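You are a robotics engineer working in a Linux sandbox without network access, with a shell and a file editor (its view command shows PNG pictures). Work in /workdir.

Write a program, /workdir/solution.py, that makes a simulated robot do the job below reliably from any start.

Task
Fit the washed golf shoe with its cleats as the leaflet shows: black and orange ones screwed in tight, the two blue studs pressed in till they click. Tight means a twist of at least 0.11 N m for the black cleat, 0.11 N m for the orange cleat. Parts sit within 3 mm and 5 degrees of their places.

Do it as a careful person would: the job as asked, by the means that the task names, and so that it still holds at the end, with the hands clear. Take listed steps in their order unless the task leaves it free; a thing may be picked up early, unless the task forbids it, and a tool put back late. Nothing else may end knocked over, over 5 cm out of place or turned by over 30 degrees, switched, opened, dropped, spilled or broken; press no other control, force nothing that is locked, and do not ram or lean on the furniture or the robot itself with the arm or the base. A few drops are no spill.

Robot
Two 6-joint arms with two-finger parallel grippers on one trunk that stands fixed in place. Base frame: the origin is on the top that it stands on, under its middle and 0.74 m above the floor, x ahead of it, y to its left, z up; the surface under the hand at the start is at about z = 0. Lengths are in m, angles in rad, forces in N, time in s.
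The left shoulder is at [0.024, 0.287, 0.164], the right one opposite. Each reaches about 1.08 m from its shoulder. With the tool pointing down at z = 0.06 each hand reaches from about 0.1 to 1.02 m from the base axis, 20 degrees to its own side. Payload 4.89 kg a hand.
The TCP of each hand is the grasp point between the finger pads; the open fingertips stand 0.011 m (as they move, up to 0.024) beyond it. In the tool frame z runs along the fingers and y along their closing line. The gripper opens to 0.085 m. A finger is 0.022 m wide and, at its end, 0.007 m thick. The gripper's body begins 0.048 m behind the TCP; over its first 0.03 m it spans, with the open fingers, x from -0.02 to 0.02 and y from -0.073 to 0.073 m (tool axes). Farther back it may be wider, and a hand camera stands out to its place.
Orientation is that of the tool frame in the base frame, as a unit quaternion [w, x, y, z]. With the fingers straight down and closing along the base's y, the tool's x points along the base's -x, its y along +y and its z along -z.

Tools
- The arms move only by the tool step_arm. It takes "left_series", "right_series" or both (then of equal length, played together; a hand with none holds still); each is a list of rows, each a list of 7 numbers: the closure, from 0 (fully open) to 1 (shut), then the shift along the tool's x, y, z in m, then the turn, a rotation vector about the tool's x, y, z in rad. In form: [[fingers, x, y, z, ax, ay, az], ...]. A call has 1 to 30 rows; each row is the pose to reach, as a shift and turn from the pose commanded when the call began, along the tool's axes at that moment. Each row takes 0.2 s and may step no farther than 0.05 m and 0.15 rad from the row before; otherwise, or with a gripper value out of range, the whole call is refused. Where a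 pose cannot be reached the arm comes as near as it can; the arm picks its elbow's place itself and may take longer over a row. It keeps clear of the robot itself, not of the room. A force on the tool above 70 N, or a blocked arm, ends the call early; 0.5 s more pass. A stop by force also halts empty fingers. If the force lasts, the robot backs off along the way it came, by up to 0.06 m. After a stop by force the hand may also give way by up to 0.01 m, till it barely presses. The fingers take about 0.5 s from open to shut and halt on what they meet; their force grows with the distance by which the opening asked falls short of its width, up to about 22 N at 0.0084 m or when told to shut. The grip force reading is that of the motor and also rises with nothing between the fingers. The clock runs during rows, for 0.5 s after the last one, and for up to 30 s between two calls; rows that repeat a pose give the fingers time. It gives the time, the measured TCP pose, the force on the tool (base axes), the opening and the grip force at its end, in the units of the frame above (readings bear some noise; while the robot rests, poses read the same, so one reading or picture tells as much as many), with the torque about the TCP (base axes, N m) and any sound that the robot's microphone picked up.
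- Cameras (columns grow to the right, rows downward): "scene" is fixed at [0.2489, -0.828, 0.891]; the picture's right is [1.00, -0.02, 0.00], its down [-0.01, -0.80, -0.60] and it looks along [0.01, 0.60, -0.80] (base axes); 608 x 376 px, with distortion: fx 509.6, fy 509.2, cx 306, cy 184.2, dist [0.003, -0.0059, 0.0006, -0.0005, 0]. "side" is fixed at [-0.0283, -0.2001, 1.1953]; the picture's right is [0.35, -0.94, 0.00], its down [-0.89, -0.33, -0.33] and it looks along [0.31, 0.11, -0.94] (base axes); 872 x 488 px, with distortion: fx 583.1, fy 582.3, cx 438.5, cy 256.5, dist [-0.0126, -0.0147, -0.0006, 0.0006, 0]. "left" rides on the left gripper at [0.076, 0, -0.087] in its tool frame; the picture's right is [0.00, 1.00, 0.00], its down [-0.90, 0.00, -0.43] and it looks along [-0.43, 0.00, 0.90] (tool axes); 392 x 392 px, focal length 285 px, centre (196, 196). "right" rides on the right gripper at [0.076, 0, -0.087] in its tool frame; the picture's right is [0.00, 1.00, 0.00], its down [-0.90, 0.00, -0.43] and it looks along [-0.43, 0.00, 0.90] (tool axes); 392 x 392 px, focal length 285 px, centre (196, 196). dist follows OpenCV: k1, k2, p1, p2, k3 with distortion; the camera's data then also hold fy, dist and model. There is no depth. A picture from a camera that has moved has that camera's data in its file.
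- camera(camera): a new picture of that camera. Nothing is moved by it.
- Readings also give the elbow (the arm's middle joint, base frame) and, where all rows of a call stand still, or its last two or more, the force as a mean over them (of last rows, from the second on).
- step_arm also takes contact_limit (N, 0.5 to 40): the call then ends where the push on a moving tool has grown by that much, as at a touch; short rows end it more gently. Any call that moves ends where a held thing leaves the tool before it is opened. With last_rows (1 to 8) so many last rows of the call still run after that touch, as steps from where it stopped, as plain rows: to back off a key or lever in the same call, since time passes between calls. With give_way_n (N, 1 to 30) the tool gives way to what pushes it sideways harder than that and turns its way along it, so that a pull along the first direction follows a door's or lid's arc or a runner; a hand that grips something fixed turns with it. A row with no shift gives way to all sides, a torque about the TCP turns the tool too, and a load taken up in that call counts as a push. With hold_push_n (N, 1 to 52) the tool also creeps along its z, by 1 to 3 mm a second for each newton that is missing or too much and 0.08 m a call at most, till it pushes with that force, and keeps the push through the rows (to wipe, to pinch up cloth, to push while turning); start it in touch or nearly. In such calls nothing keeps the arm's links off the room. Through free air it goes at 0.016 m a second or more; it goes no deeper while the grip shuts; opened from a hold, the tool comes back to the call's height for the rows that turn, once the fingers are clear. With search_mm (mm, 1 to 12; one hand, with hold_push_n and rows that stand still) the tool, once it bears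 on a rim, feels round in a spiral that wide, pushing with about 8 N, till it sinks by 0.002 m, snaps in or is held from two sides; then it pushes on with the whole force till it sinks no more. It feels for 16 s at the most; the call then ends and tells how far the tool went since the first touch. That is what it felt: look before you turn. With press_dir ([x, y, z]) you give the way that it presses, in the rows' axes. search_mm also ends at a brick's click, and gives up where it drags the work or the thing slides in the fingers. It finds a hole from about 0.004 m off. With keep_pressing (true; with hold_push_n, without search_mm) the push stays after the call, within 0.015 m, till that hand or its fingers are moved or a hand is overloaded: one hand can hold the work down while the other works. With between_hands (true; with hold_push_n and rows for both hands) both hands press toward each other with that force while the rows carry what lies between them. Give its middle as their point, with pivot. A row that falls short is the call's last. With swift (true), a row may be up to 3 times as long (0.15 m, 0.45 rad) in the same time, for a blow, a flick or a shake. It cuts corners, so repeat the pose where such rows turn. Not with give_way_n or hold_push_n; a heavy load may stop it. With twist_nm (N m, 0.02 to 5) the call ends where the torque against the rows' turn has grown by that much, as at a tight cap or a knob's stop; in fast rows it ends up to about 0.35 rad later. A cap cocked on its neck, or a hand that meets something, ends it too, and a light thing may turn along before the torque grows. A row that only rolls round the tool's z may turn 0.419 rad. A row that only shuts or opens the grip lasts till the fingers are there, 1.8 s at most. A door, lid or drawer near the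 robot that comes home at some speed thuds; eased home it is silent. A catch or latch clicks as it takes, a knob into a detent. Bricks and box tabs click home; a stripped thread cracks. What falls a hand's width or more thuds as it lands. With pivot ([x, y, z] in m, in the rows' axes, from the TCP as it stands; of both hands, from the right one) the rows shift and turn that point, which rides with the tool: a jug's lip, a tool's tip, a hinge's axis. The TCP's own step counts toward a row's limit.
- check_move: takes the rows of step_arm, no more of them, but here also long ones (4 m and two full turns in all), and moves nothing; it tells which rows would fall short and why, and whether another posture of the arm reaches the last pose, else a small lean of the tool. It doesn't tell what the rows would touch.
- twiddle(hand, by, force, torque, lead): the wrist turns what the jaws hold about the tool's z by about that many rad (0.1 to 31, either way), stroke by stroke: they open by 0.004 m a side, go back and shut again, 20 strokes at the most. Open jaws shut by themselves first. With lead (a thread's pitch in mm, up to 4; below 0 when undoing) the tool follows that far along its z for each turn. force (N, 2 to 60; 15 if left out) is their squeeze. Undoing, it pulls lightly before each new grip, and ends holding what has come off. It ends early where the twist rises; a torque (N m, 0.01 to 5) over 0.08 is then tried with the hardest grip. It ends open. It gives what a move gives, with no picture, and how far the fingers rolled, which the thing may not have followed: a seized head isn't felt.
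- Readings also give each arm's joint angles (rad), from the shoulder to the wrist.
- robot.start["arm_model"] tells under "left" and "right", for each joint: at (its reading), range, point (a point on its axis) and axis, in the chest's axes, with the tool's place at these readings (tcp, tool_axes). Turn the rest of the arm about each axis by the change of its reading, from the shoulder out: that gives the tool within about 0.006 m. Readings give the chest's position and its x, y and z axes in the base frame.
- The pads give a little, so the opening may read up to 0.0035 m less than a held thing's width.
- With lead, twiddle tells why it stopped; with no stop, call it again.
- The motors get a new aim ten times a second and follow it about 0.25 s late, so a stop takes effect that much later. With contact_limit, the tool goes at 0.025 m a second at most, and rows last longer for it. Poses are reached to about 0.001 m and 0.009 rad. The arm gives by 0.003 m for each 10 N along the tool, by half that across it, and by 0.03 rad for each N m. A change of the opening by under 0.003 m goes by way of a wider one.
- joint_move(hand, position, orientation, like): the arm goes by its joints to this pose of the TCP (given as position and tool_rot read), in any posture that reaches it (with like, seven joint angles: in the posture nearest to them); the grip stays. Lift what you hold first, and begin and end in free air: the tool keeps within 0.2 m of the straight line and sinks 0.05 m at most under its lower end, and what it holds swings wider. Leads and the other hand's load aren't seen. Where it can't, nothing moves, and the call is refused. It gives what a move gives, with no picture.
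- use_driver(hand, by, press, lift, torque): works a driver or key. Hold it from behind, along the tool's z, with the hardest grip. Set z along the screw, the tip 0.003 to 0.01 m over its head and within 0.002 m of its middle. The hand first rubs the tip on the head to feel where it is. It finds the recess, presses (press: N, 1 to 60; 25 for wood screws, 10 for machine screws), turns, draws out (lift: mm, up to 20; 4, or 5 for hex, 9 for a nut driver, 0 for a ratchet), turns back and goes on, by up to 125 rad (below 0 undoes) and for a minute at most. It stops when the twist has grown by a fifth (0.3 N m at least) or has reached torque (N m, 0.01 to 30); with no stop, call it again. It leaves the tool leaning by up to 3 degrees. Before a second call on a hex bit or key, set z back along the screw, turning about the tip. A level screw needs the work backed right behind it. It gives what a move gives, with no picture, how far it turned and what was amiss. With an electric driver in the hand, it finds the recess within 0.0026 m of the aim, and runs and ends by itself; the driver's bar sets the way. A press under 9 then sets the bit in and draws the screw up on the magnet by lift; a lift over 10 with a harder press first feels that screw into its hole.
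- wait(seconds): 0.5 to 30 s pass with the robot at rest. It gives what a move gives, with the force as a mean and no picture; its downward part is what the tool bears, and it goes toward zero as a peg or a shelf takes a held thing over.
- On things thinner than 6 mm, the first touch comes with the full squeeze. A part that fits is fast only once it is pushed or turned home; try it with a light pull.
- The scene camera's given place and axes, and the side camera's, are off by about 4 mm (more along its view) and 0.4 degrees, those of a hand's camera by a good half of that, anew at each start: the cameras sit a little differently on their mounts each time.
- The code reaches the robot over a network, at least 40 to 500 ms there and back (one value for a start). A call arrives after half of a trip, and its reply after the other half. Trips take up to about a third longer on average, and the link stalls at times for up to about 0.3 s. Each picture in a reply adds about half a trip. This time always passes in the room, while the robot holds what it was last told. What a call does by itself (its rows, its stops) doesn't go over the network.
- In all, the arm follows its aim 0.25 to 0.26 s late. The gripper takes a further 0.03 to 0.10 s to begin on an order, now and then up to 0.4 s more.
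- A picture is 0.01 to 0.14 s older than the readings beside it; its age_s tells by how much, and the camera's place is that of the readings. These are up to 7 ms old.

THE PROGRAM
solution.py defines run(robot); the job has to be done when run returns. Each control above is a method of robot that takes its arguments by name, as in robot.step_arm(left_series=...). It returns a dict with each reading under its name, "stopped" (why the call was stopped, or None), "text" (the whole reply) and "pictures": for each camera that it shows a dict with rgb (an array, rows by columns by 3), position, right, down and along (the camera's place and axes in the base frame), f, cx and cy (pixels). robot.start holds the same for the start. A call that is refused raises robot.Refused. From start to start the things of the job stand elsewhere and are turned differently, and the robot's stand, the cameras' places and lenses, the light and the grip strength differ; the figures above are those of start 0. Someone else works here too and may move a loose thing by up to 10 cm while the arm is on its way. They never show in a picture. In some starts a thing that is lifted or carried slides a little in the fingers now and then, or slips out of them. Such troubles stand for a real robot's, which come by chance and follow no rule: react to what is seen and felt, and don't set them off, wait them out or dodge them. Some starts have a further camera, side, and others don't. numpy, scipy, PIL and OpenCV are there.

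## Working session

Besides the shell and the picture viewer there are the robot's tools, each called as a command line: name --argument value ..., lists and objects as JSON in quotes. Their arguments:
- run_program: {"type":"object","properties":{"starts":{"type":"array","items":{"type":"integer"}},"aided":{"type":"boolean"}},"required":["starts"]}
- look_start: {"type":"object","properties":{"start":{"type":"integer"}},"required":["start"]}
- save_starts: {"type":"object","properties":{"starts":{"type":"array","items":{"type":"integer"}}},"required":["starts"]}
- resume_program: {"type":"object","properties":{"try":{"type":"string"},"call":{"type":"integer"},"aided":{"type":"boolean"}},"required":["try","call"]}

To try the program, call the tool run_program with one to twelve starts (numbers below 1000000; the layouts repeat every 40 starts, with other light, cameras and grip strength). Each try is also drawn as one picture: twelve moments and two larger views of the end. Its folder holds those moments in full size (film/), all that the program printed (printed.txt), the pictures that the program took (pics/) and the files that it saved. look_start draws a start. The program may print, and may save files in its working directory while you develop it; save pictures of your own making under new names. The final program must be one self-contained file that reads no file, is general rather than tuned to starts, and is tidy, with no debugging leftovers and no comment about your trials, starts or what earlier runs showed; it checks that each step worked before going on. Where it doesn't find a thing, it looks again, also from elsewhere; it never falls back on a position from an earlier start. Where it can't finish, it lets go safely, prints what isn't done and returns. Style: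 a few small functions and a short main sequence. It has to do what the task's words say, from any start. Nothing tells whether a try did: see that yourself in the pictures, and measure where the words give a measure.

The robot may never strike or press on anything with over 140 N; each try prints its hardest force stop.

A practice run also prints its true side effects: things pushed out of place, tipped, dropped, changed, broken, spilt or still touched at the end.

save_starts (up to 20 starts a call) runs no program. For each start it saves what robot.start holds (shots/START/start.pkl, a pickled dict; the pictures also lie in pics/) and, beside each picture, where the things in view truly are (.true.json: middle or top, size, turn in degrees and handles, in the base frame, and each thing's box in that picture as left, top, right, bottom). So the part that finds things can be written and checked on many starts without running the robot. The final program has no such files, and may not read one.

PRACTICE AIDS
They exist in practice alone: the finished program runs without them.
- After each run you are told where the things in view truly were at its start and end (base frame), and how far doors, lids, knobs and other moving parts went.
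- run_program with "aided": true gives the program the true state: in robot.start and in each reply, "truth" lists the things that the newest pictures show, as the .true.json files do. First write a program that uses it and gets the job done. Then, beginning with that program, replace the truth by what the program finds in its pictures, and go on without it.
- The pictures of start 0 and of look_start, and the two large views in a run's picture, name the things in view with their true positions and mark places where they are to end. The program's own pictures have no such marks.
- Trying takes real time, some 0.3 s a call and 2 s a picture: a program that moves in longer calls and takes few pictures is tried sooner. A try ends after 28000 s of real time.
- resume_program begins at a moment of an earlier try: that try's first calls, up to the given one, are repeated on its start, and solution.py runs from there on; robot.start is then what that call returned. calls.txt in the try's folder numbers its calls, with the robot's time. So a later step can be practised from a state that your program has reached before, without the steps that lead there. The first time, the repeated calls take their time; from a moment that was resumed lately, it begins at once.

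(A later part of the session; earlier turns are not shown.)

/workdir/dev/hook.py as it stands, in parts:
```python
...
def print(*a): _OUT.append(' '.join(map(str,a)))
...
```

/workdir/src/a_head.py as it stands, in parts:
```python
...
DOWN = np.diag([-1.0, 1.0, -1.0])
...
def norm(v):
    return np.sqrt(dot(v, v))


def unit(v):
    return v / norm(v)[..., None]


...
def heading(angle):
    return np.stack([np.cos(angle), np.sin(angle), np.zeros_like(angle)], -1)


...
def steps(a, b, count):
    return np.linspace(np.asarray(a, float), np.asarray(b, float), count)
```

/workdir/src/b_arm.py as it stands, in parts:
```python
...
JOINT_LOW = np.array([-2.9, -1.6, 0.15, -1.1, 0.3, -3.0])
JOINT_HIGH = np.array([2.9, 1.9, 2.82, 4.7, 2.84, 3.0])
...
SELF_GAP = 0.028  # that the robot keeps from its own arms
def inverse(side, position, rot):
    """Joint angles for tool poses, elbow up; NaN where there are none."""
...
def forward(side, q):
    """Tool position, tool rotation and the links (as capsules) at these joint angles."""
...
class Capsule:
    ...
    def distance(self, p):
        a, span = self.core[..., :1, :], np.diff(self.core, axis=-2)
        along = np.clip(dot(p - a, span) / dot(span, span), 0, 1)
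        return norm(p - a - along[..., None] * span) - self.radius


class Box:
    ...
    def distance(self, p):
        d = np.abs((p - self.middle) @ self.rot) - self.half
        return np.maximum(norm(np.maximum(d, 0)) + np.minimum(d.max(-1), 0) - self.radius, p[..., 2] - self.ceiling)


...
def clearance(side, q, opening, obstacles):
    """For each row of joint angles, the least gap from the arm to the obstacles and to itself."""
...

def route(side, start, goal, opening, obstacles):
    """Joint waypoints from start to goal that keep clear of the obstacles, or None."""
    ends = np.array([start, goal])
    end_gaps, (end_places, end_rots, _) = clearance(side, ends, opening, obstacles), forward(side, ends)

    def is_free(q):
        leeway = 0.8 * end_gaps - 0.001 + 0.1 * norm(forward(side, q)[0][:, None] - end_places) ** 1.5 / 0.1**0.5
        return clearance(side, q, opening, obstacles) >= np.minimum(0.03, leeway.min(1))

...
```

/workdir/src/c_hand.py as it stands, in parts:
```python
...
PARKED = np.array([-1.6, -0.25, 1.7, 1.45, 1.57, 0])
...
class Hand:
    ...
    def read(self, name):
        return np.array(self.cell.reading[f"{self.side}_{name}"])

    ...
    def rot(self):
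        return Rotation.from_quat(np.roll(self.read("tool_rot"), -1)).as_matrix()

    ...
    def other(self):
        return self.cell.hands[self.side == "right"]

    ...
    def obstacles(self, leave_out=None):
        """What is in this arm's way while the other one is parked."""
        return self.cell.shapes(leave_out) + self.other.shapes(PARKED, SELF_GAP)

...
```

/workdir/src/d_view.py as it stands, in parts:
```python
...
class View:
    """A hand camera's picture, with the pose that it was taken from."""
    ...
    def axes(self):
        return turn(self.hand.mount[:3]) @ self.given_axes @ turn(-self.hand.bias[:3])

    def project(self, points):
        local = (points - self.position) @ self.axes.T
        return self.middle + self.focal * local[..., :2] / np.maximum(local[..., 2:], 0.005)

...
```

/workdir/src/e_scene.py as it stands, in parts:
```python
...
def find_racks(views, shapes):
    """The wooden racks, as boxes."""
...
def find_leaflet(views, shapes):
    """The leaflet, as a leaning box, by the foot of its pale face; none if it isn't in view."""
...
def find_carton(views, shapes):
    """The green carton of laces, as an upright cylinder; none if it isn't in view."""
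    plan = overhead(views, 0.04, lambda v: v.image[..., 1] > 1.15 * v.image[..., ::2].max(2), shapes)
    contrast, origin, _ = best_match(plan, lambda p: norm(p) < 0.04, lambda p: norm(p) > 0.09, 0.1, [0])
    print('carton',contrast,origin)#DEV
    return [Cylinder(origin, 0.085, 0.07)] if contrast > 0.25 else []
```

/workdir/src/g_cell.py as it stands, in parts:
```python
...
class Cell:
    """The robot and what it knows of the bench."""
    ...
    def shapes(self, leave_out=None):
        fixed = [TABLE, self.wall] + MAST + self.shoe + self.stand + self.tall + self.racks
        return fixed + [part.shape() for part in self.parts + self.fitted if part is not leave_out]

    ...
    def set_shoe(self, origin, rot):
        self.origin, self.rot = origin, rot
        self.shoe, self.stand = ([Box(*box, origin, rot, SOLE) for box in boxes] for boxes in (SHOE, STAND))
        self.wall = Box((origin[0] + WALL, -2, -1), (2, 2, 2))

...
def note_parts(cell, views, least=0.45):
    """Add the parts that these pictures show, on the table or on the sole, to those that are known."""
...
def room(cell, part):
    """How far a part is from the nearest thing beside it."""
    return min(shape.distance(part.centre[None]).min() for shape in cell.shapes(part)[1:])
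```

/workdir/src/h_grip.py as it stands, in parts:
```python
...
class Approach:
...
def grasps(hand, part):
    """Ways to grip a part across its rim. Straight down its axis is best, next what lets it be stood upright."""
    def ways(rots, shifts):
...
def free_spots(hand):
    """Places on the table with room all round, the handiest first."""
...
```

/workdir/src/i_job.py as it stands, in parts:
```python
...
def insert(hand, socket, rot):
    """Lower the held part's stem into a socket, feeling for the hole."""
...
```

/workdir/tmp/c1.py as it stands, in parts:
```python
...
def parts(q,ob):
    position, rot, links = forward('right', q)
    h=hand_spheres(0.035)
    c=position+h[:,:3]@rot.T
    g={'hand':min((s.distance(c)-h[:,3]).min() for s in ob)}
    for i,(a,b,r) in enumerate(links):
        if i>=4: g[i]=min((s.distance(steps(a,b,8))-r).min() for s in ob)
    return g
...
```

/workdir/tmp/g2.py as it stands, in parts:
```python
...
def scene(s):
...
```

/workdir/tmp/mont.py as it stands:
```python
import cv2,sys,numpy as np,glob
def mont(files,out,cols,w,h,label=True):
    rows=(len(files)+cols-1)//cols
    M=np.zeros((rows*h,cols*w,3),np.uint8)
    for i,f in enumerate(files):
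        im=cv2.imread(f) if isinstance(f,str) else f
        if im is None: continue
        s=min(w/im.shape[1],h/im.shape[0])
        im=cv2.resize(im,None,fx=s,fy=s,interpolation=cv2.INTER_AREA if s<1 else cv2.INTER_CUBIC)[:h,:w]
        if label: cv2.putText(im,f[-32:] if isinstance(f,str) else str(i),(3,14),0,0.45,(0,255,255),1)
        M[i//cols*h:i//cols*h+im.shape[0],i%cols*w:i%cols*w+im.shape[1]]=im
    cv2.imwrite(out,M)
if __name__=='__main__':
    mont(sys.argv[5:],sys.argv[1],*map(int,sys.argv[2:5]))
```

```bash
cd /workdir; cat runs/019_start9/out.txt | cut -c1-230; cat dev/off.py; cat tmp/g2.py; cat tmp/h1.py; cat tmp/show.py
```

```text
shoe 0.34175062
leaflet 0.825225 [ 0.5 -0.3  0. ] 3.5
carton 0.90909094 [0.6 0.5 0. ]
calib [ 1.9  0.9 -0.1 -1.4  0.1  0.1 -0.8  0.5  1.1  1.9  0.2  3.9  1.  -6.6 -1.7 -0.7 -0.4] 3593 0.1804068650834165
rack 0.83566624 [ 0.3 -0.3  0. ] 0.0
rack 0.8100859 [0.3 0.2 0. ] 0.0
parts bla [ 402 -109   11] 1.00; bla [404  40  11] 0.99; bla [ 150 -179   11] 0.99; bla [252  64  11] 0.95; bla [ 570 -770   11] 0.73; ora [384 176  11] 1.05; ora [ 376 -429   11] 1.02; blu [190 -17  11] 1.04; blu [ 280 -471   11]
== black [ 279.5 -102.   157.7] t=121.4
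  fit black [ 150.3 -180.8   10.5] tilt 1 score 0.69 22 2 TRUE d [0.3 0.2 0.5] tilt 0
  close_in left cost 1.7 at [ 150.3 -180.8   33. ] z [  -0.    0. -100.] t=166.2
    shows 24 off 0.4 [-0.2 -0.4  0.2] score 0.70
  gripped 23.3 load [ 0.   0.  22.8] [-0.  0. -1.] 25 TRUE d [0.2 0.2 0. ] tilt 0
  close_in left cost 0.9 at [ 279.5 -102.   190.2] z [   0.    0. -100.] t=185.5
    shows 26 off 0.5 [-0.5 -0.1  0.8] score 0.58
  insert [ 0.1 -0.  -2. ] f [-0.1 -1.4 -0.1]
   [77|268.8] twid fingers rolled: 18.675 strokes: 9 stopped: the twist at the wrist rose to the torque asked for
  screwed [ 279.6 -101.7  187. ] 0.035
  fit black [ 279.4 -102.1  162.7] tilt 1 score 0.54 27 2 TRUE d [-0.6 -0.1  0.7] tilt 0
== black [ 335.5 -102.1  157.7] t=280.4
  fit black [404.6  39.3   9.9] tilt 0 score 0.63 29 2 TRUE d [-0.4 -0.7 -0.1] tilt 0
  close_in left cost 4.6 at [404.6  39.3  32.4] z [  -0.    0. -100.] t=302.2
    shows 31 off 0.3 [ 0.2 -0.1 -0.2] score 0.75
  gripped 23.4 load [ 0.4  0.  22.4] [-0. -0. -1.] 32 TRUE d [-0.4 -0.7  0. ] tilt 2
  close_in left cost 1.0 at [ 335.5 -102.1  190.2] z [   0.    0. -100.] t=324.8
    shows 33 off 0.5 [-0.5  0.2  1.7] score 0.60
  insert [ 0.   0.1 -2.2] f [ 1.1 -0.2  1. ]
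   [107|395.2] twid fingers rolled: 18.5 strokes: 7
  screwed [ 335.7 -102.3  185.7] 0.0347
  fit black [ 335.5 -102.1  162.8] tilt 1 score 0.56 34 2 TRUE d [-0.5 -0.1  0.8] tilt 0
  close_in left cost 1.6 at [ 335.6 -102.1  185.3] z [   0.    0. -100.] t=413.2
   [120|435.1] twid fingers rolled: 0.297 strokes: 2 stopped: the twist at the wrist rose to the torque asked for
  screwed [ 335.6 -102.9  186.1] 0.035
  fit black [ 335.6 -102.   162.6] tilt 2 score 0.56 36 2 TRUE d [-0.4  0.   0.6] tilt 0
== black [ 276.8 -152.   157. ] t=446.4
  fit black [ 401.2 -109.9   10.5] tilt 0 score 0.63 38 2 TRUE d [0.2 0.1 0.5] tilt 0
  close_in left cost 4.6 at [ 406.3 -113.9   31.3] z [-33.3  26.1 -90.6] t=467.1
    shows 40 off 0.2 [ 0.2 -0.  -0.3] score 0.68
  gripped 23.5 load [-2.9  0.  21.5] [ 0.4  0.  -0.9] 41 TRUE d [0.3 0.1 0. ] tilt 1
  close_in left cost 1.4 at [366.5 340.   30.7] z [-42.1   0.  -90.7] t=482.5
  put down [ 0.7 -0.4 -0.1] tilt 0
  fit black [251.3  64.3  10.2] tilt 33 score 0.52 42 2 TRUE d [0.3 0.3 1.2] tilt 30
  fit black [251.2  64.2  10.2] tilt 33 score 0.57 42 3 TRUE d [0.2 0.2 1.2] tilt 30
  close_in left cost 4.1 at [251.8  72.9  30.1] z [ -8.9 -54.3 -83.5] t=519.8
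    shows 45 off 0.1 [ 0.1  0.  -0.7] score 0.57
Trying again: the fingers met something on their way to the black part.
  fit black [360.2 339.7  10.2] tilt 1 score 0.64 46 2 TRUE d [ 0.2 -0.3  0.2] tilt 0
  close_in left cost 1.3 at [360.3 339.7  32.7] z [   0.    0. -100.] t=545.9
    shows 48 off 0.4 [-0.3 -0.3  0. ] score 0.76
  gripped 23.0 load [-0.7  0.  22.5] [ 0.  0. -1.] 49 TRUE d [-0.6 -0.4  0. ] tilt 0
  close_in left cost 1.3 at [ 276.8 -152.   189.5] z [   0.    0. -100.] t=567.4
    shows 50 off 0.3 [-0.3  0.1  1.8] score 0.64
  insert [ 0.2 -0.1 -2.1] f [0.3 0.2 0.9]
   [173|642.3] twid fingers rolled: 18.012 strokes: 8 stopped: the twist at the wrist rose to the torque asked for
  screwed [ 277.3 -151.9  185.5] 0.035
  fit black [ 277.  -151.9  162.2] tilt 1 score 0.62 51 2 TRUE d [0.  0.1 1.2] tilt 0
== black [ 332.8 -152.1  157. ] t=667.9
  fit black [251.5  64.4  10.2] tilt 32 score 0.48 53 2 TRUE d [0.5 0.4 1.2] tilt 30
  fit black [251.4  64.3  10.2] tilt 32 score 0.53 53 3 TRUE d [0.4 0.3 1.2] tilt 30
  close_in right cost 3.8 at [251.2  72.9  30.2] z [ -5.2 -53.3 -84.4] t=705.1
    shows 56 off 0.1 [0.  0.1 0. ] score 0.56
Trying again: the fingers met something on their way to the black part.
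  fit black [ 575.5 -782.6   31. ] tilt 62 score 0.11 57 2 TRUE d [ 298.5 -630.6 -130. ] tilt 0
  fit black [ 577.4 -777.1   36. ] tilt 81 score -0.05 57 3 TRUE d [ 300.4 -625.1 -125. ] tilt 0
  fit black [251.5  64.2  10. ] tilt 32 score 0.44 60 2 TRUE d [0.5 0.2 1. ] tilt 30
  fit black [251.6  64.3   9.9] tilt 31 score 0.51 60 3 TRUE d [0.6 0.3 0.9] tilt 30
  close_in left cost 4.2 at [254.   72.9  29.8] z [ -5.3 -51.7 -85.5] t=809.9
    shows 63 off 0.0 [0. 0. 0.] score 0.50
Trying again: the fingers met something on their way to the black part.
  fit black [251.6  64.3   9.8] tilt 32 score 0.44 64 2 TRUE d [0.6 0.3 0.8] tilt 30
  fit black [251.5  64.4  10.1] tilt 31 score 0.51 64 3 TRUE d [0.5 0.4 1.1] tilt 30
  close_in left cost 3.7 at [250.9  72.7  30.2] z [ -3.3 -51.3 -85.8] t=849.0
    shows 67 off 0.3 [-0.2 -0.3 -1.7] score 0.55
Trying again: the fingers met something on their way to the black part.
  fit black [251.8  64.4   9.8] tilt 32 score 0.44 68 2 TRUE d [0.8 0.4 0.8] tilt 30
  fit black [251.6  64.5  10.1] tilt 32 score 0.51 68 3 TRUE d [0.6 0.5 1.1] tilt 30
  close_in left cost 4.7 at [250.9  73.   30.1] z [ -2.7 -52.2 -85.2] t=890.7
    shows 71 off 0.3 [-0.2  0.1 -0.6] score 0.56
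Trying again: the fingers met something on their way to the black part.
  fit black [251.6  64.3  10. ] tilt 32 score 0.43 72 2 TRUE d [0.6 0.3 1. ] tilt 30
  fit black [251.6  64.4  10. ] tilt 31 score 0.51 72 3 TRUE d [0.6 0.4 1. ] tilt 30
  close_in left cost 3.7 at [253.2  72.9  30. ] z [ -1.6 -52.  -85.4] t=933.1
    shows 75 off 0.0 [0. 0. 0.] score 0.49
Trying again: the fingers met something on their way to the black part.
  fit black [251.4  64.3  10.1] tilt 32 score 0.44 76 2 TRUE d [0.4 0.3 1.1] tilt 30
  fit black [251.4  64.4  10. ] tilt 31 score 0.51 76 3 TRUE d [0.4 0.4 1. ] tilt 30
  close_in left cost 4.3 at [251.1  72.6  30.1] z [ -4.3 -50.8 -86. ] t=972.8
    shows 79 off 0.1 [-0.  -0.1 -0.8] score 0.56
Trying again: the fingers met something on their way to the black part.
  fit black [251.7  64.4   9.7] tilt 32 score 0.45 80 2 TRUE d [0.7 0.4 0.7] tilt 30
  fit black [251.6  64.4  10.1] tilt 31 score 0.52 80 3 TRUE d [0.6 0.4 1.1] tilt 30
  close_in left cost 4.2 at [250.9  72.8  30.2] z [ -2.7 -51.3 -85.8] t=1019.9
    shows 83 off 0.2 [ 0.1 -0.2 -0. ] score 0.56
Trying again: the fingers met something on their way to the black part.
  fit black [251.6  64.5  10. ] tilt 31 score 0.43 84 2 TRUE d [0.6 0.5 1. ] tilt 30
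  fit black [251.6  64.4   9.9] tilt 30 score 0.51 84 3 TRUE d [0.6 0.4 0.9] tilt 30
  close_in left cost 4.7 at [251.   72.6  30.1] z [ -2.7 -50.4 -86.3] t=1055.4
    shows 87 off 0.4 [ 0.2 -0.3 -1.2] score 0.57
Trying again: the fingers met something on their way to the black part.
  fit black [251.7  64.1   9.5] tilt 32 score 0.45 88 2 TRUE d [0.7 0.1 0.5] tilt 30
  fit black [251.5  64.3   9.8] tilt 32 score 0.52 88 3 TRUE d [0.5 0.3 0.8] tilt 30
  close_in left cost 6.9 at [251.5  74.1  29.5] z [ -3.6 -52.  -85.3] t=1103.0
    shows 91 off 0.3 [ 0.2  0.1 -0.1] score 0.57
  gripped 22.7 load [ 2.6  0.  23.9] [-0. -0. -1.] 92 TRUE d [-0.4  1.3  0.9] tilt 30
  close_in left cost 1.0 at [362.4 339.1  33.9] z [   0.2   -0.1 -100. ] t=1124.8
  put down [-0.2  0.9  1.6] tilt 0
  fit black [361.  343.3   9.9] tilt 31 score 0.59 93 2 TRUE d [-0.   0.3  0.9] tilt 30
  fit black [361.1 343.4   9.9] tilt 30 score 0.57 93 3 TRUE d [0.1 0.4 0.9] tilt 30
  close_in left cost 3.5 at [364.6 350.6  30.2] z [-17.1 -47.2 -86.5] t=1172.0
    shows 96 off 0.1 [-0.  -0.  -0.5] score 0.65
  gripped 23.5 load [ 3.1  0.  21.7] [-0. -0. -1.] 97 TRUE d [0.1 0.4 0.9] tilt 30
  close_in left cost 1.2 at [362.9 338.9  31.7] z [   0.1   -0.  -100. ] t=1188.9
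  put down [-0.4 -0.3  0.5] tilt 0
  fit black [359.9 339.2  10.5] tilt 0 score 0.62 98 2 TRUE d [-0.1  0.2  0.5] tilt 0
  close_in left cost 1.2 at [359.9 339.3  33. ] z [  -0.    0. -100.] t=1220.0
    shows 100 off 0.5 [ 0.2 -0.4  1.1] score 0.78
  gripped 23.7 load [-0.3  0.  20.7] [ 0. -0. -1.] 101 TRUE d [-0.3  0.2  0. ] tilt 1
  close_in left cost 1.2 at [ 332.8 -152.1  189.5] z [   0.    0. -100.] t=1240.8
    shows 102 off 0.4 [0.1 0.5 0.5] score 0.64
  insert [-0.   0.3 -2.5] f [0.4 1.1 0.4]
   [357|1311.1] twid fingers rolled: 18.5 strokes: 7
  screwed [ 332.8 -152.   182.3] 0.0353
  fit black [ 333.2 -151.8  162.3] tilt 1 score 0.53 103 2 TRUE d [0.2 0.2 1.3] tilt 0
  close_in right cost 2.0 at [ 333.1 -151.8  184.8] z [   0.    0. -100.] t=1345.4
   [372|1366.7] twid fingers rolled: 0.192 strokes: 2 stopped: the twist at the wrist rose to the torque asked for
  screwed [ 333.3 -151.8  186.1] 0.0349
  fit black [ 332.9 -152.1  161.9] tilt 1 score 0.68 105 2 TRUE d [-0.1 -0.1  0.9] tilt 0
== orange [283.5 -12.  157.7] t=1378.3
  fit orange [ 376.9 -431.5   10.3] tilt 2 score 0.65 107 2 TRUE d [-0.1 -0.5  0.3] tilt 0
  close_in right cost 1.1 at [ 376.9 -431.6   32.8] z [  -0.   -0. -100.] t=1399.3
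    shows 109 off 0.4 [ 0.1 -0.4 -4.8] score 0.78
  gripped 23.7 load [ 0.3  0.  22.3] [ 0. -0. -1.] 110 TRUE d [-0.3 -0.5  0. ] tilt 1
  close_in right cost 1.1 at [283.5 -12.  190.2] z [   0.    0. -100.] t=1419.9
    shows 111 off 0.0 [0. 0. 0.] score 0.47
  insert [ 0.  -0.  -2.2] f [-0.1 -0.1  0.5]
   [401|1490.3] twid fingers rolled: 18.675 strokes: 7
  screwed [283.4 -12.3 184.1] 0.0345
  fit orange [283.7 -12.  162.6] tilt 2 score 0.63 112 2 TRUE d [ 0.7 -0.   0.6] tilt 0
  close_in right cost 1.7 at [283.6 -12.1 185.1] z [   0.    0. -100.] t=1509.4
   [413|1528.9] twid fingers rolled: 0.035 strokes: 2 stopped: the twist at the wrist rose to the torque asked for
  screwed [283.3 -12.1 185.6] 0.0349
  fit orange [283.6 -12.2 162.4] tilt 2 score 0.61 114 2 TRUE d [ 0.6 -0.2  0.4] tilt 0
== orange [332.5 -12.1 157.7] t=1540.5
  fit orange [384.3 176.2  10.6] tilt 1 score 0.61 116 2 TRUE d [0.3 0.2 0.6] tilt 0
  close_in left cost 1.1 at [384.4 176.2  33.1] z [  -0.    0. -100.] t=1576.8
    shows 118 off 0.5 [-0.2 -0.5 -3.2] score 0.79
  gripped 23.4 load [ 0.9  0.  23. ] [ 0. -0. -1.] 119 TRUE d [0.2 0.1 0. ] tilt 1
  close_in left cost 1.0 at [332.5 -12.1 190.2] z [   0.    0. -100.] t=1597.1
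    shows 120 off 0.2 [ 0.1 -0.2 -0.3] score 0.50
  insert [-0.5  0.1 -2.2] f [ 0.8 -0.6  0. ]
   [446|1682.9] twid fingers rolled: 18.745 strokes: 9 stopped: the twist at the wrist rose to the torque asked for
  screwed [332.8 -12.  184.8] 0.0347
  fit orange [332.5 -11.8 162.9] tilt 3 score 0.61 121 2 TRUE d [0.5 0.2 0.9] tilt 0
== blue [308.1  31.9 157.7] t=1695.0
  fit blue [ 279.6 -473.6    8.5] tilt 2 score 0.59 123 2 TRUE d [-0.4 -0.6 -0.5] tilt 0
  close_in right cost 4.7 at [ 282.2 -474.2   30.6] z [-17.2   2.4 -98.5] t=1731.7
    shows 125 off 0.4 [ 0.3 -0.2  0.8] score 0.69
  gripped 17.9 load [-1.   0.  22.1] [ 0.2 -0.  -1. ] 126 TRUE d [0.5 0.4 0. ] tilt 0
  close_in right cost 1.4 at [481.4 -17.6  31. ] z [ -8.4 -14.5 -98.6] t=1750.0
  put down [-0.4  0.7  0.1] tilt 0
  fit blue [190.8 -18.4   8.2] tilt 6 score 0.64 127 2 TRUE d [-0.2  0.6 -0.8] tilt 0
  close_in right cost 1.4 at [190.5 -18.3  31. ] z [   0.    0. -100.] t=1781.5
    shows 129 off 0.2 [-0.1  0.1  0.9] score 0.74
  gripped 17.4 load [ 0.8  0.  21.8] [ 0.  0. -1.] 130 TRUE d [ 0.6 -0.4  0. ] tilt 1
  close_in right cost 1.1 at [308.1  31.9 189.2] z [   0.    0. -100.] t=1800.7
    shows 131 off 0.1 [0.  0.5 4.4] score 0.51
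  insert [ 1.2 -0.  -1.6] f [-2.1  0.2  0.9]
   [492|1809.6] step heard: snap stopped in row 6 (right hand): the force on the tool changed by as much as was asked; the commanded pose now lies on the row's line, as far along as the tool got
  pressed [308.8  32.4 183.1] f [ 0.9 -0.1  1.3]
  fit blue [307.9  32.2 161.3] tilt 2 score 0.49 132 2 TRUE d [-0.1  0.2  0.3] tilt 0
  fit blue [307.8  32.1 161.2] tilt 1 score 0.48 132 3 TRUE d [-0.2  0.1  0.2] tilt 0
== blue [ 302.4 -194.1  150.4] t=1833.9
  fit blue [479.7 -19.2   8.4] tilt 2 score 0.66 135 2 TRUE d [-0.3 -0.2 -0.6] tilt 0
  close_in right cost 1.5 at [479.7 -19.2  30.9] z [  -0.   -0. -100.] t=1855.1
    shows 137 off 0.4 [0.2 0.4 0.2] score 0.74
  gripped 17.9 load [-0.   0.  22.5] [ 0.  0. -1.] 138 TRUE d [-0.3 -0.2  0. ] tilt 1
  close_in right cost 3.5 at [ 302.4 -194.1  181.9] z [   0.    0. -100.] t=1871.2
    shows 139 off 0.4 [-0.3  1.5  7.9] score 0.43
  insert [ 0.  -0.4 -4.3] f [1.  1.5 1.2]
   [523|1884.5] step heard: snap stopped in row 4 (right hand): the force on the tool changed by as much as was asked; the commanded pose now lies on the row's line, as far along as the tool got
  pressed [ 302.7 -194.   176.4] f [ 1.3  1.2 -3.5]
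  fit blue [ 302.7 -194.   154.4] tilt 3 score 0.51 140 2 TRUE d [-0.3 -0.   0.4] tilt 0
All cleats and studs are fitted.
import pickle,time,sys,glob
from itertools import combinations
sys.path.insert(0,'tmp')
from mont import mont
exec(''.join(open(f).read() for f in sorted(glob.glob('src/*.py'))))
np.set_printoptions(precision=3,suppress=True,linewidth=200)
class Fake: pass
def load(run):
    L=pickle.load(open(run+'/log.pkl','rb'))
    cell=Fake(); cell.hands=[Hand(cell,'right'),Hand(cell,'left')]; V=[]
    for l in L:
        cell.reading=l['read']; v=View(l,cell.hands[l['side']=='left']); v.tag=l['tag']; v.truth=l['truth']; v.read=l['read']; V.append(v)
    for h in cell.hands: h.bias=np.mean([v.bias for v in V if v.hand is h and v.tag in('survey','sole')],0)
    return cell,V
def drawbox(im,v,b,col=(0,0,255)):
    for i,j in combinations(range(8),2):
        if bin(i^j).count('1')==1:
            P=steps(b.core[i],b.core[j],20); P=P[(P-v.position)@v.axes[2]>0.03]
            if len(P)>1: cv2.polylines(im,[np.int32(v.project(P).round())],False,col,1)
def bgr(v): return v.image[...,::-1].astype(np.uint8).copy()
src=open('tmp/g1.py').read()
exec(src[:src.index('for s in range(40)')])
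def scene(s):
    cell=Cell(R); sh=[t for t in T[s] if t['name']=='golf shoe'][0]
    cell.set_shoe(np.array(sh['centre'])*[1,1,0],np.eye(3)); cell.tall=[]
    for t in T[s]:
        c=np.array(t['centre'])
        if 'rack' in t['name']: cell.racks.append(Box((-.047,-.047,0),(.047,.047,.014),0,c*[1,1,0],turn(Z*np.radians(t['yaw']))))
        if t['name']=='leaflet':
            r=turn(Z*np.radians(t['yaw']+90)); cell.tall.append(Box((-0.005, -0.215, 0), (0.18, 0.215, LEAFLET_LENGTH),0,c*[1,1,0]-r@[0.0965,0,0],r@turn(LEAFLET_LEAN*Y)))
        if t['name'] in('black cleat','orange cleat','blue push-in stud'):
            p=Part(t['name'].split()[0],c); p.tilt=t['tilt']; cell.parts.append(p)
    if s==39: cell.parts[[p.tilt for p in cell.parts].index(42)].rot=pointing(slant(110,42))
    return cell
def explain(cell,part):
    print(part.colour,part.centre*1000,part.tilt,'rel',(part.centre-cell.origin)*1000)
    rots, lean = tool_rots(np.arange(0, 360, 5), np.radians(np.arange(-180, 180, 2.5)))
    rots = pointing(part.axis) @ rots
    rots = rots[rots[:, 2, 2] < -0.2]
    slope = rots[:, 2, :1]
    offsets = -0.007 * slope * X + (GRIP_DEPTH - 0.002 * abs(slope)) * Z
    P = part.centre - np.einsum("nij,nj->ni", rots, offsets); w=part.model.width+PLAY
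    for h in cell.hands:
        ob=h.obstacles(part); names=['table','wall','foot','bracket','pole','head','heel','mid','toe','col','plate','tabs']+['tall']*len(cell.tall)+['rack']*len(cell.racks)+[p.colour for p in cell.parts if p is not part]+['other']*9
        q=inverse(h.side,P,rots); g=clearance(h.side,q,w,ob); i=g.argmax()
        def lim(p,r):
            q=inverse(h.side,p,r)[None]
            return sorted([(round(1000*float(clearance(h.side,q,w,[o])[0]),1),n) for o,n in zip(ob,names)]+[(round(1000*float(clearance(h.side,q,w,[])[0]),1),'self')])[:3]
        print('  ',h.side,(g>0).sum(),'z',rots[i][:,2],'x',rots[i][:,0],lim(P[i],rots[i]))
        if g[i]>-.002: print('      back',[lim(P[i]-d*rots[i][:,2],rots[i])[0] for d in(.01,.022,.035,.05)],'up',[lim(P[i]+d*Z,rots[i])[0] for d in(.01,.022,.035,.05)])
if __name__=='__main__':
  for s,k in((6,1),(39,0),(39,3),(24,4),(12,4),(36,5)):
    cell=scene(s); print(s,end=' '); explain(cell,cell.parts[k])
exec(open('dev/off.py').read())
np.set_printoptions(precision=1)
NAMES={'black':'black cleat','orange':'orange cleat','blue':'blue push-in stud'}
ims=[]
for run in sys.argv[1:]:
    L=pickle.load(open(run+'/log.pkl','rb'))
    for n,l in enumerate(L):
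        if l['load'] is None: continue
        p=np.array(l['read'][l['side']+'_position']); R=Rotation.from_quat(np.roll(l['read'][l['side']+'_tool_rot'],-1)).as_matrix()
        T=[t for t in l['now'] or [] if t['name']==NAMES[l['load'][0]]]
        if T:
            t=min(T,key=lambda t:norm(p-t['centre'])); print(run[5:],n,l['tag'],l['load'][0],'true-load',((t['centre']-p)@R-l['load'][1])*1000,'tilt',t['tilt'])
        ims.append(l['rgb'][170:300,131:261,::-1].copy())
mont(ims,'tmp/m.png',8,195,195)
import sys,pickle,numpy as np; sys.path.insert(0,'tmp')
from mont import mont
L=pickle.load(open(sys.argv[1]+'/log.pkl','rb'))
pat=sys.argv[2].split(',')
S=[l for l in L if l['tag'].split(' ')[0] in pat]
mont([l['rgb'][...,::-1].copy() for l in S],'tmp/m.png',int(sys.argv[3]),int(sys.argv[4]),int(sys.argv[4]))
```

```bash
cd /workdir; cat > dev/off.py <<'EOF'
import pickle,time,sys,glob
from itertools import combinations
sys.path.insert(0,'tmp')
from mont import mont
exec(''.join(open(f).read() for f in sorted(glob.glob('src/*.py'))))
np.set_printoptions(precision=3,suppress=True,linewidth=200)
def _true(p): return ''
class Fake: pass
def load(run):
    """cell with shoe, cameras as at the end of the log; views"""
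    L=pickle.load(open(run+'/log.pkl','rb'))
    R=Fake(); R.start=L[0]['read']; cell=Cell(R); V=[]
    st=L[-1]['state']; cell.set_shoe(st['origin'],st['rot'])
    for h,(b,m,t) in zip(cell.hands,st['hands']): h.bias,h.mount,h.table_colour=b,m,t
    for n,l in enumerate(L):
        cell.reading=l['read']; v=View(l,cell.hands[l['side']=='left']); v.tag=l['tag']; v.now=l['now']; v.read=l['read']; v.n=n; v.load=l['load']; V.append(v)
    return cell,V
def furnish(cell,V):
    S=[v for v in V[:26] if v.tag in('survey','under','sole')]
    cell.tall=find_leaflet([v for v in S if v.tag=='survey'],cell.shoe)+find_carton([v for v in S if v.tag=='survey'],cell.shoe)
    cell.racks=find_racks(S,cell.shoe+cell.tall); note_parts(cell,S)
def drawbox(im,v,b,col=(0,0,255)):
    for i,j in combinations(range(8),2):
        if bin(i^j).count('1')==1:
            P=steps(b.core[i],b.core[j],20); P=P[(P-v.position)@v.axes[2]>0.03]
            if len(P)>1: cv2.polylines(im,[np.int32(v.project(P).round())],False,col,1)
def bgr(v): return v.image[...,::-1].astype(np.uint8).copy()
EOF
cat > tmp/r1.py <<'EOF'
exec(open('dev/off.py').read())
cell,V=load('runs/019_start2'); furnish(cell,V)
cell.parts=[p for p in cell.parts if norm(p.centre-[.3,-.063,.011])>.01]
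cell.reading=V[29].read; h=cell.hands[1]
print(h.joints,h.position,h.rot)
ob=cell.shapes()+h.other.shapes(h.other.joints,SELF_GAP)
names=['table','wall','foot','bracket','pole','head','heel','mid','toe','col','plate','tabs']+['tall']*len(cell.tall)+['rack']*len(cell.racks)+[p.colour for p in cell.parts]+['other']*9
def lim(q,w=.024):
    return sorted([(round(1000*float(clearance(h.side,q[None],w,[o])[0]),1),n) for o,n in zip(ob,names)]+[(round(1000*float(clearance(h.side,q[None],w,[])[0]),1),'self')])[:3]
print(lim(h.joints))
for away in (Z,-h.rot[:,2],unit(Z-h.rot[:,2]),*heading(np.arange(6)*np.pi/3)+.5*Z):
    for L in(.05,.12,.22):
        q=inverse(h.side,h.position+L*away,h.rot); print(away,L,q,lim(q) if np.isfinite(q).all() else '')
for goal in (PARKED,inverse(h.side,np.array([.36,.2,.08]),DOWN)):
    t=time.time(); print(route(h.side,h.joints,goal,.0235,ob),time.time()-t)
EOF
python tmp/r1.py
```

```text
leaflet 0.85639 [ 0.44 -0.25  0.  ] -2.5
carton 0.90909094 [0.624 0.618 0.   ]
rack 0.8355155 [0.182 0.3   0.   ] 56.0
rack 0.7948845 [ 0.288 -0.194  0.   ] 0.0
parts bla [300 -63  11] 1.01; bla [400 186  11] 0.99; bla [ 370 -259   11] 0.97; bla [332 378  11] 0.96; ora [476 306  11] 1.05; ora [ 382 -311   11] 1.02; blu [144 246  11] 1.02; blu [406  34  11] 1.02;
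[ 1.037  0.883  1.063  1.033  1.906 -0.244] [ 0.305 -0.101  0.071] [[-0.072  0.993 -0.098]
 [ 0.572  0.121  0.812]
 [ 0.817  0.002 -0.576]]
[(32.5, 'toe'), (34.8, 'other'), (35.6, 'other')]
[0. 0. 1.] 0.05 [ 1.037  0.84   1.01   0.935  1.906 -0.245] [(1.8, 'toe'), (28.7, 'other'), (51.3, 'mid')]
[0. 0. 1.] 0.12 [ 1.037  0.799  0.902  0.786  1.906 -0.245] [(13.9, 'toe'), (20.4, 'other'), (54.9, 'other')]
[0. 0. 1.] 0.22 [ 1.037  0.798  0.647  0.53   1.906 -0.245] [(-7.0, 'other'), (4.6, 'other'), (40.4, 'black')]
[ 0.098 -0.812  0.576] 0.05 [ 1.058  0.972  0.816  0.869  1.889 -0.232] [(16.4, 'other'), (28.3, 'other'), (47.3, 'toe')]
[ 0.098 -0.812  0.576] 0.12 [nan nan nan nan nan nan] 
[ 0.098 -0.812  0.576] 0.22 [nan nan nan nan nan nan] 
[ 0.055 -0.457  0.888] 0.05 [ 1.049  0.908  0.898  0.888  1.896 -0.237] [(22.2, 'other'), (25.4, 'toe'), (44.5, 'other')]
[ 0.055 -0.457  0.888] 0.12 [ 1.065  0.994  0.574  0.648  1.884 -0.227] [(-4.2, 'other'), (52.1, 'other'), (52.9, 'black')]
[ 0.055 -0.457  0.888] 0.22 [nan nan nan nan nan nan] 
[1.  0.  0.5] 0.05 [ 0.982  0.91   0.948  0.956  1.95  -0.281] [(22.3, 'toe'), (58.2, 'mid'), (64.0, 'black')]
[1.  0.  0.5] 0.12 [ 0.91   0.98   0.727  0.824  2.006 -0.33 ] [(32.3, 'tall'), (48.8, 'black'), (48.8, 'black')]
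[1.  0.  0.5] 0.22 [nan nan nan nan nan nan] 
[0.5   0.866 0.5  ] 0.05 [ 0.977  0.782  1.186  1.067  1.953 -0.284] [(-12.4, 'toe'), (13.4, 'mid'), (68.5, 'black')]
[0.5   0.866 0.5  ] 0.12 [ 0.886  0.653  1.321  1.099  2.024 -0.347] [(-22.5, 'toe'), (-12.0, 'mid'), (46.9, 'heel')]
[0.5   0.866 0.5  ] 0.22 [ 0.74   0.495  1.452  1.125  2.133 -0.458] [(31.9, 'mid'), (36.8, 'heel'), (43.7, 'black')]
[-0.5    0.866  0.5  ] 0.05 [ 1.036  0.74   1.259  1.085  1.906 -0.245] [(-15.4, 'toe'), (9.8, 'mid'), (40.2, 'other')]
[-0.5    0.866  0.5  ] 0.12 [ 1.035  0.552  1.485  1.122  1.907 -0.246] [(-27.1, 'toe'), (-16.6, 'mid'), (45.9, 'heel')]
[-0.5    0.866  0.5  ] 0.22 [ 1.033  0.287  1.738  1.111  1.909 -0.248] [(30.0, 'mid'), (37.0, 'heel'), (44.3, 'toe')]
[-1.   0.   0.5] 0.05 [ 1.096  0.821  1.11   1.005  1.859 -0.208] [(-7.5, 'other'), (19.1, 'other'), (22.2, 'toe')]
[-1.   0.   0.5] 0.12 [ 1.183  0.749  1.143  0.953  1.789 -0.154] [(-49.5, 'other'), (30.2, 'other'), (65.0, 'toe')]
[-1.   0.   0.5] 0.22 [ 1.316  0.681  1.127  0.855  1.681 -0.075] [(-16.0, 'other'), (45.0, 'other'), (59.8, 'pole')]
[-0.5   -0.866  0.5  ] 0.05 [ 1.093  0.954  0.859  0.888  1.862 -0.209] [(-8.9, 'other'), (5.3, 'other'), (50.6, 'toe')]
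[-0.5   -0.866  0.5  ] 0.12 [ 1.164  1.137  0.412  0.612  1.805 -0.166] [(-71.8, 'other'), (-20.7, 'other'), (44.1, 'pole')]
[-0.5   -0.866  0.5  ] 0.22 [nan nan nan nan nan nan] 
[ 0.5   -0.866  0.5  ] 0.05 [ 1.038  1.006  0.762  0.853  1.905 -0.244] [(28.5, 'other'), (40.1, 'other'), (53.8, 'toe')]
[ 0.5   -0.866  0.5  ] 0.12 [nan nan nan nan nan nan] 
[ 0.5   -0.866  0.5  ] 0.22 [nan nan nan nan nan nan] 
[[ 1.037  0.883  1.063  1.033  1.906 -0.244]
 [ 0.929  0.161  1.511  1.997  1.37  -0.113]
 [-1.6   -0.25   1.7    1.45   1.57   0.   ]] 1.603102445602417
None 1.3935108184814453
```

```bash
cd /workdir; cat tmp/g1.py; cat tmp/g3.py
```

```text
import pickle,time,sys,glob
exec(''.join(open(f).read() for f in sorted(glob.glob('src/*.py'))))
np.set_printoptions(precision=2,suppress=True,linewidth=200)
T=pickle.load(open('tmp/truth40.pkl','rb'))
class R: start={f'{s}_{k}':v for s in('left','right') for k,v in(('position',[.4,0,.4]),('joint angles',np.insert(PARKED,2,0)))}
for s in range(40):
    cell=Cell(R); sh=[t for t in T[s] if t['name']=='golf shoe'][0]
    cell.set_shoe(np.array(sh['centre'])*[1,1,0],np.eye(3)); cell.tall=[]
    for t in T[s]:
        c=np.array(t['centre'])
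        if 'rack' in t['name']: cell.racks.append(Box((-.047,-.047,0),(.047,.047,.014),0,c*[1,1,0],turn(Z*np.radians(t['yaw']))))
        if t['name']=='leaflet':
            r=turn(Z*np.radians(t['yaw']+90)); cell.tall.append(Box((-0.005, -0.215, 0), (0.18, 0.215, LEAFLET_LENGTH),0,c*[1,1,0]-r@[0.0965,0,0],r@turn(LEAFLET_LEAN*Y)))
        if t['name'] in('black cleat','orange cleat','blue push-in stud'): cell.parts.append(Part(t['name'].split()[0],c))
    out=[];t0=time.time()
    for p in cell.parts:
        o=sorted((o for h in cell.hands for o in grasps(h,p)),key=lambda o:o[0])
        out.append('%.1f%s%d'%(o[0][0],o[0][1].side[0],np.degrees(np.arccos(min(1,-o[0][4][2,2])))) if o else 'NONE')
    dt=(time.time()-t0)/8
    sw=[]
    for h in cell.hands:
        g=[]
        for k in LAYOUT:
            rots,_=tool_rots(np.arange(0,360,15),[0.]); q=inverse(h.side,np.tile(cell.place(k)+.06*Z,(24,1)),rots); c=clearance(h.side,q,0.032,h.obstacles()); g.append(c[c>-1].min() if (c>-1).any() else -1)
        sw.append(int(1000*min(g)))
    print(s,cell.origin[:2],*out,sw,[free_spots(h)[0][:2] for h in cell.hands],'%.1fs'%dt,flush=True)
__name__='x'
exec(open('tmp/g2.py').read())
def best(cell,p):
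    o=sorted(o for h in cell.hands for o in grasps(h,p))
    return '%.1f%s%d'%(o[0].cost,o[0].hand.side[0],np.degrees(np.arccos(min(1,-o[0].rot[2,2]))))
out=[]
for s,k in((6,1),(39,0),(39,3),(24,4),(12,4),(36,5),(5,7),(11,3),(28,7)):
    cell=scene(s); t0=time.time(); out.append(best(cell,cell.parts[k])+' %.1fs'%(time.time()-t0))
print(out)
for s in (1,5,6,11,36,28,39,24,0):
    cell=scene(s); print(s,[''.join(h.side[0] for h in cell.hands if can_turn(h,cell.place(k))) for k in LAYOUT],end=' ')
    for h in cell.hands:
        if not all(can_turn(h,cell.place(k)) for k in LAYOUT):
            cell.fitters=[h.other]
            print([(p[:2],best(cell,Part('black',p+.01*Z))) for p in free_spots(h)[:3]],end='')
    print()
```

```bash
cd /workdir; cp -r src src_v019; python - <<'EOF'
import re
def sub(f,a,b,n=1):
    s=open(f).read(); assert s.count(a)>=1,(f,a); assert n!=1 or s.count(a)==1,(f,a,s.count(a)); open(f,'w').write(s.replace(a,b))
f='src/b_arm.py'
s=open(f).read()
s=s[:s.index('def route(')]+'''def route(side, start, goal, opening, obstacles, hints, effort):
    """Joint waypoints from start to goal that keep clear of the obstacles, or None."""
    ends, random = np.array([start, goal]), np.random.default_rng(effort)
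    end_gaps, (end_places, end_rots, _) = clearance(side, ends, opening, obstacles), forward(side, ends)

    def is_free(q):
        leeway = end_gaps - 0.2 * abs(end_gaps) - 0.001 + 0.32 * norm(forward(side, q)[0][:, None] - end_places) ** 1.5
        return clearance(side, q, opening, obstacles) >= np.minimum(0.03, leeway.min(1))

    beside = [inverse(side, place + length * away, rot) for place, rot in zip(end_places, end_rots)
              for away in (Z, -rot[:, 2], unit(Z - rot[:, 2]), *heading(np.arange(6) * np.pi / 3) + 0.5 * Z)
              for length in (0.05, 0.12, 0.22)]
    high = random.normal([0, -0.1, 1.55, 1.45, 1.57, 0], [0.4, 0.25, 0.3, 0.4, 0.3, 0.3], (30, 6))
    high[:, [0, 5]] += steps(start, goal, 30)[:, [0, 5]]
    near = random.normal(np.repeat(ends, 20 * effort, 0), 0.25)
    nodes = np.clip(np.vstack([beside, high, near, hints]), JOINT_LOW, JOINT_HIGH)
    nodes = np.vstack([ends, nodes[is_free(nodes)]])
    length = 0.1 + norm((nodes[:, None] - nodes) * [2, 2, 2, 1, 1, 0.5]) ** (1 + 0.25 * effort)
    tried = set()
    for _ in range(400):
        before, path = shortest_path(length, "D", indices=0, return_predecessors=True)[1], [1]
        while path[0] > 0:
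            path.insert(0, before[path[0]])
        if path[0] < 0:
            break
        untried = [edge for edge in zip(path, path[1:]) if edge not in tried]
        if not untried:
            return nodes[path]
        for a, b in untried:
            tried |= {(a, b), (b, a)}
            if not is_free(steps(nodes[a], nodes[b], int(40 * norm(nodes[a] - nodes[b])) + 8)).all():
                length[a, b] = length[b, a] = np.inf
    return None
'''
open(f,'w').write(s)
EOF
cat > tmp/r2.py <<'EOF'
__name__='x'
exec(open('tmp/g2.py').read())
import os
# hard standoffs
if not os.path.exists('tmp/hard.pkl'):
    H=[]
    for s in range(40):
        cell=scene(s)
        for k,p in enumerate(cell.parts):
            if room(cell,p)>.06 and min(b.distance(p.centre[None]*[1,1,0]+.12*Z).min() for b in cell.shoe)>.04: continue
            o=min(o for h in cell.hands for o in grasps(h,p))
            H.append((s,k,o.hand.side,inverse(o.hand.side,o.standoff,o.rot),o.cost))
    pickle.dump(H,open('tmp/hard.pkl','wb'))
H=pickle.load(open('tmp/hard.pkl','rb')); print(len(H))
from collections import Counter
C=Counter(); tt=0
for s,k,side,q,cost in H:
    if cost<2.5: continue
    cell=scene(s); h=cell.hands[side=='left']; ob=h.obstacles(cell.parts[k])
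    g=inverse(side,free_spots(h)[0]+.08*Z,DOWN)
    r=[]
    for e in range(4):
        t0=time.time(); path=route(side,q,g,.032,ob,[PARKED],e); r.append((0 if path is None else len(path),round(time.time()-t0,1)))
        if path is not None: break
    C[e if path is not None else 'fail']+=1
    if e: print(s,k,side,'%.1f'%cost,r,flush=True)
print(C)
EOF
time python tmp/r2.py
```

```text
149
6 1 left 6.9 [(0, 1.1), (7, 0.9)]
13 6 right 5.9 [(0, 2.0), (7, 2.2)]
24 4 left 8.0 [(0, 1.1), (0, 1.3), (0, 1.7), (0, 1.4)]
32 3 right 5.5 [(0, 1.3), (0, 2.0), (0, 2.2), (0, 1.7)]
36 7 right 4.6 [(0, 7.2), (0, 7.7), (0, 7.3), (0, 6.1)]
Counter({0: 104, 'fail': 3, 1: 2})
real	5m58.646s
user	5m56.079s
sys	0m1.112s
```

```bash
cd /workdir; cat > tmp/r3.py <<'EOF'
__name__='x'
exec(open('tmp/g2.py').read())
H=pickle.load(open('tmp/hard.pkl','rb'))
for s,k,side,q,cost in H:
    if (s,k) not in((24,4),(32,3),(36,7),(13,6),(6,1)): continue
    cell=scene(s); h=cell.hands[side=='left']; part=cell.parts[k]; ob=h.obstacles(part)
    names=['table','wall','foot','bracket','pole','head','heel','mid','toe','col','plate','tabs']+['tall']*len(cell.tall)+['rack']*len(cell.racks)+[p.colour for p in cell.parts if p is not part]+['other']*9
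    def lim(q,w=.032):
        return sorted([(round(1000*float(clearance(h.side,q[None],w,[o])[0]),1),n) for o,n in zip(ob,names)]+[(round(1000*float(clearance(h.side,q[None],w,[])[0]),1),'self')])[:3]
    p,r,_=forward(side,q)
    print(s,k,side,'shoe',cell.origin[:2],'part',part.centre,'\n q',q,'p',p,'z',r[:,2],'x',r[:,0],lim(q))
    g=inverse(side,free_spots(h)[0]+.08*Z,DOWN); print(' goal',g,free_spots(h)[0],lim(g))
    O=sorted(o for h2 in cell.hands for o in grasps(h2,part)); print([('%.1f'%o.cost,o.hand.side[0]) for o in O[:60:6]], [(h2.side,min(o.cost for o in O if o.hand is h2)) for h2 in cell.hands])
EOF
time python tmp/r3.py
```

```text
6 1 left shoe [ 0.21 -0.08] part [ 0.08 -0.01  0.01] 
 q [ 1.33  0.67  1.46  1.17  1.75 -0.09] p [ 0.08 -0.05  0.07] z [-0.02  0.82 -0.57] x [-0.05  0.57  0.82] [(4.3, 'mid'), (4.5, 'bracket'), (12.2, 'foot')]
 goal [ 0.13 -0.26  2.53  2.27  1.57  0.13] [0.33 0.25 0.  ] [(55.5, 'table'), (75.0, 'black'), (75.0, 'black')]
[('6.9', 'l'), ('7.0', 'l'), ('7.0', 'l'), ('7.1', 'l'), ('7.1', 'l'), ('7.1', 'l'), ('7.2', 'l'), ('7.2', 'l'), ('7.2', 'l'), ('7.2', 'l')] [('right', np.float64(7.382429078068856)), ('left', np.float64(6.886610169032288))]
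13 6 right shoe [0.26 0.02] part [0.2  0.11 0.01] 
 q [1.29 0.34 2.05 2.54 2.   1.23] p [0.18 0.11 0.08] z [ 0.44  0.02 -0.9 ] x [-0.9  -0.02 -0.44] [(10.1, 'pole'), (10.9, 'heel'), (37.2, 'mid')]
 goal [ 0.1  -0.38  2.6   2.22  1.57  0.1 ] [ 0.3  -0.26  0.  ] [(54.6, 'black'), (54.6, 'black'), (54.6, 'black')]
[('5.9', 'r'), ('6.1', 'l'), ('6.1', 'l'), ('6.1', 'l'), ('6.2', 'l'), ('6.2', 'l'), ('6.2', 'l'), ('6.2', 'l'), ('6.3', 'r'), ('6.3', 'r')] [('right', np.float64(5.938063155080431)), ('left', np.float64(5.949994925560365))]
24 4 left shoe [0.21 0.02] part [0.15 0.04 0.01] 
 q [ 1.34  0.76  1.49  1.12  2.01 -0.2 ] p [ 0.13 -0.02  0.04] z [ 0.22  0.89 -0.39] x [0.09 0.38 0.92] [(8.3, 'toe'), (8.8, 'bracket'), (10.5, 'mid')]
 goal [ 0.29 -0.08  2.4   2.32  1.57  0.29] [0.36 0.19 0.  ] [(29.9, 'heel'), (55.5, 'table'), (88.7, 'black')]
[('8.0', 'l'), ('8.2', 'l'), ('8.2', 'l'), ('8.3', 'l'), ('8.4', 'l'), ('8.4', 'l'), ('8.5', 'l'), ('8.5', 'l'), ('8.5', 'l'), ('8.5', 'l')] [('right', np.float64(8.338840989761461)), ('left', np.float64(7.971579738734013))]
32 3 right shoe [0.26 0.02] part [ 0.22 -0.03  0.01] 
 q [1.2  0.21 2.65 3.38 2.06 0.69] p [ 0.18 -0.05  0.07] z [ 0.6   0.24 -0.77] x [-0.71 -0.29 -0.64] [(25.1, 'bracket'), (25.3, 'mid'), (28.6, 'toe')]
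 goal [ 0.2  -0.23  2.51  2.28  1.57  0.2 ] [ 0.33 -0.23  0.  ] [(55.5, 'table'), (56.6, 'toe'), (82.6, 'black')]
[('5.5', 'r'), ('5.9', 'r'), ('6.1', 'l'), ('6.1', 'l'), ('6.1', 'l'), ('6.2', 'l'), ('6.2', 'l'), ('6.2', 'l'), ('6.2', 'l'), ('6.2', 'l')] [('right', np.float64(5.477245833673244)), ('left', np.float64(6.08242920993942))]
36 7 right shoe [ 0.21 -0.08] part [ 0.29 -0.45  0.01] 
 q [-0.76 -0.49  2.6   1.94  1.57  0.03] p [ 0.29 -0.46  0.08] z [-0.12  0.12 -0.98] x [-0.69  0.7   0.17] [(20.8, 'black'), (20.8, 'black'), (20.8, 'black')]
 goal [0.6  0.15 2.15 2.3  1.57 0.6 ] [ 0.36 -0.05  0.  ] [(5.5, 'heel'), (10.7, 'mid'), (55.5, 'table')]
[('4.6', 'r'), ('4.6', 'r'), ('4.7', 'r'), ('4.7', 'r'), ('4.7', 'r'), ('4.7', 'r'), ('4.7', 'r'), ('4.7', 'r'), ('4.7', 'r'), ('4.8', 'r')] [('right', np.float64(4.589721439891571)), ('left', np.float64(8.103148656288226))]
real	0m23.059s
user	0m23.091s
sys	0m0.122s
```

```bash
cd /workdir; python - <<'EOF'
def sub(f,a,b,n=1):
    s=open(f).read(); assert s.count(a)>=1,(f,a); assert n!=1 or s.count(a)==1,(f,a,s.count(a)); open(f,'w').write(s.replace(a,b))
f='src/b_arm.py'
sub(f,'''        leeway = end_gaps - 0.2 * abs(end_gaps) - 0.001 + 0.32 * norm(forward(side, q)[0][:, None] - end_places) ** 1.5
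        return clearance(side, q, opening, obstacles) >= np.minimum(0.03, leeway.min(1))
''','''        growth = 0.32 * norm(forward(side, q)[0][:, None] - end_places) ** 1.5
        leeway = np.minimum(0.03, (end_gaps - 0.2 * abs(end_gaps) - 0.001 + growth).min(1))
        return clearance(side, q, opening, obstacles) >= np.minimum(leeway, leeway * 0.65**effort)
''')
sub(f,'''    """Joint waypoints from start to goal that keep clear of the obstacles, or None."""''','''    """Joint waypoints from start to goal that keep clear of the obstacles, or None. More effort finds narrower ways."""''')
EOF
sed -i 's/if cost<2.5: continue/if (s,k) not in((24,4),(32,3),(36,7),(13,6),(6,1)): continue/' tmp/r2.py; time python tmp/r2.py
```

```text
149
6 1 left 6.9 [(0, 1.1), (7, 1.2)]
13 6 right 5.9 [(0, 2.0), (7, 1.5)]
24 4 left 8.0 [(0, 1.2), (0, 1.7), (6, 0.8)]
32 3 right 5.5 [(0, 1.6), (6, 2.2)]
36 7 right 4.6 [(0, 7.7), (3, 0.5)]
Counter({1: 4, 2: 1})
real	0m22.198s
user	0m22.153s
sys	0m0.076s
```

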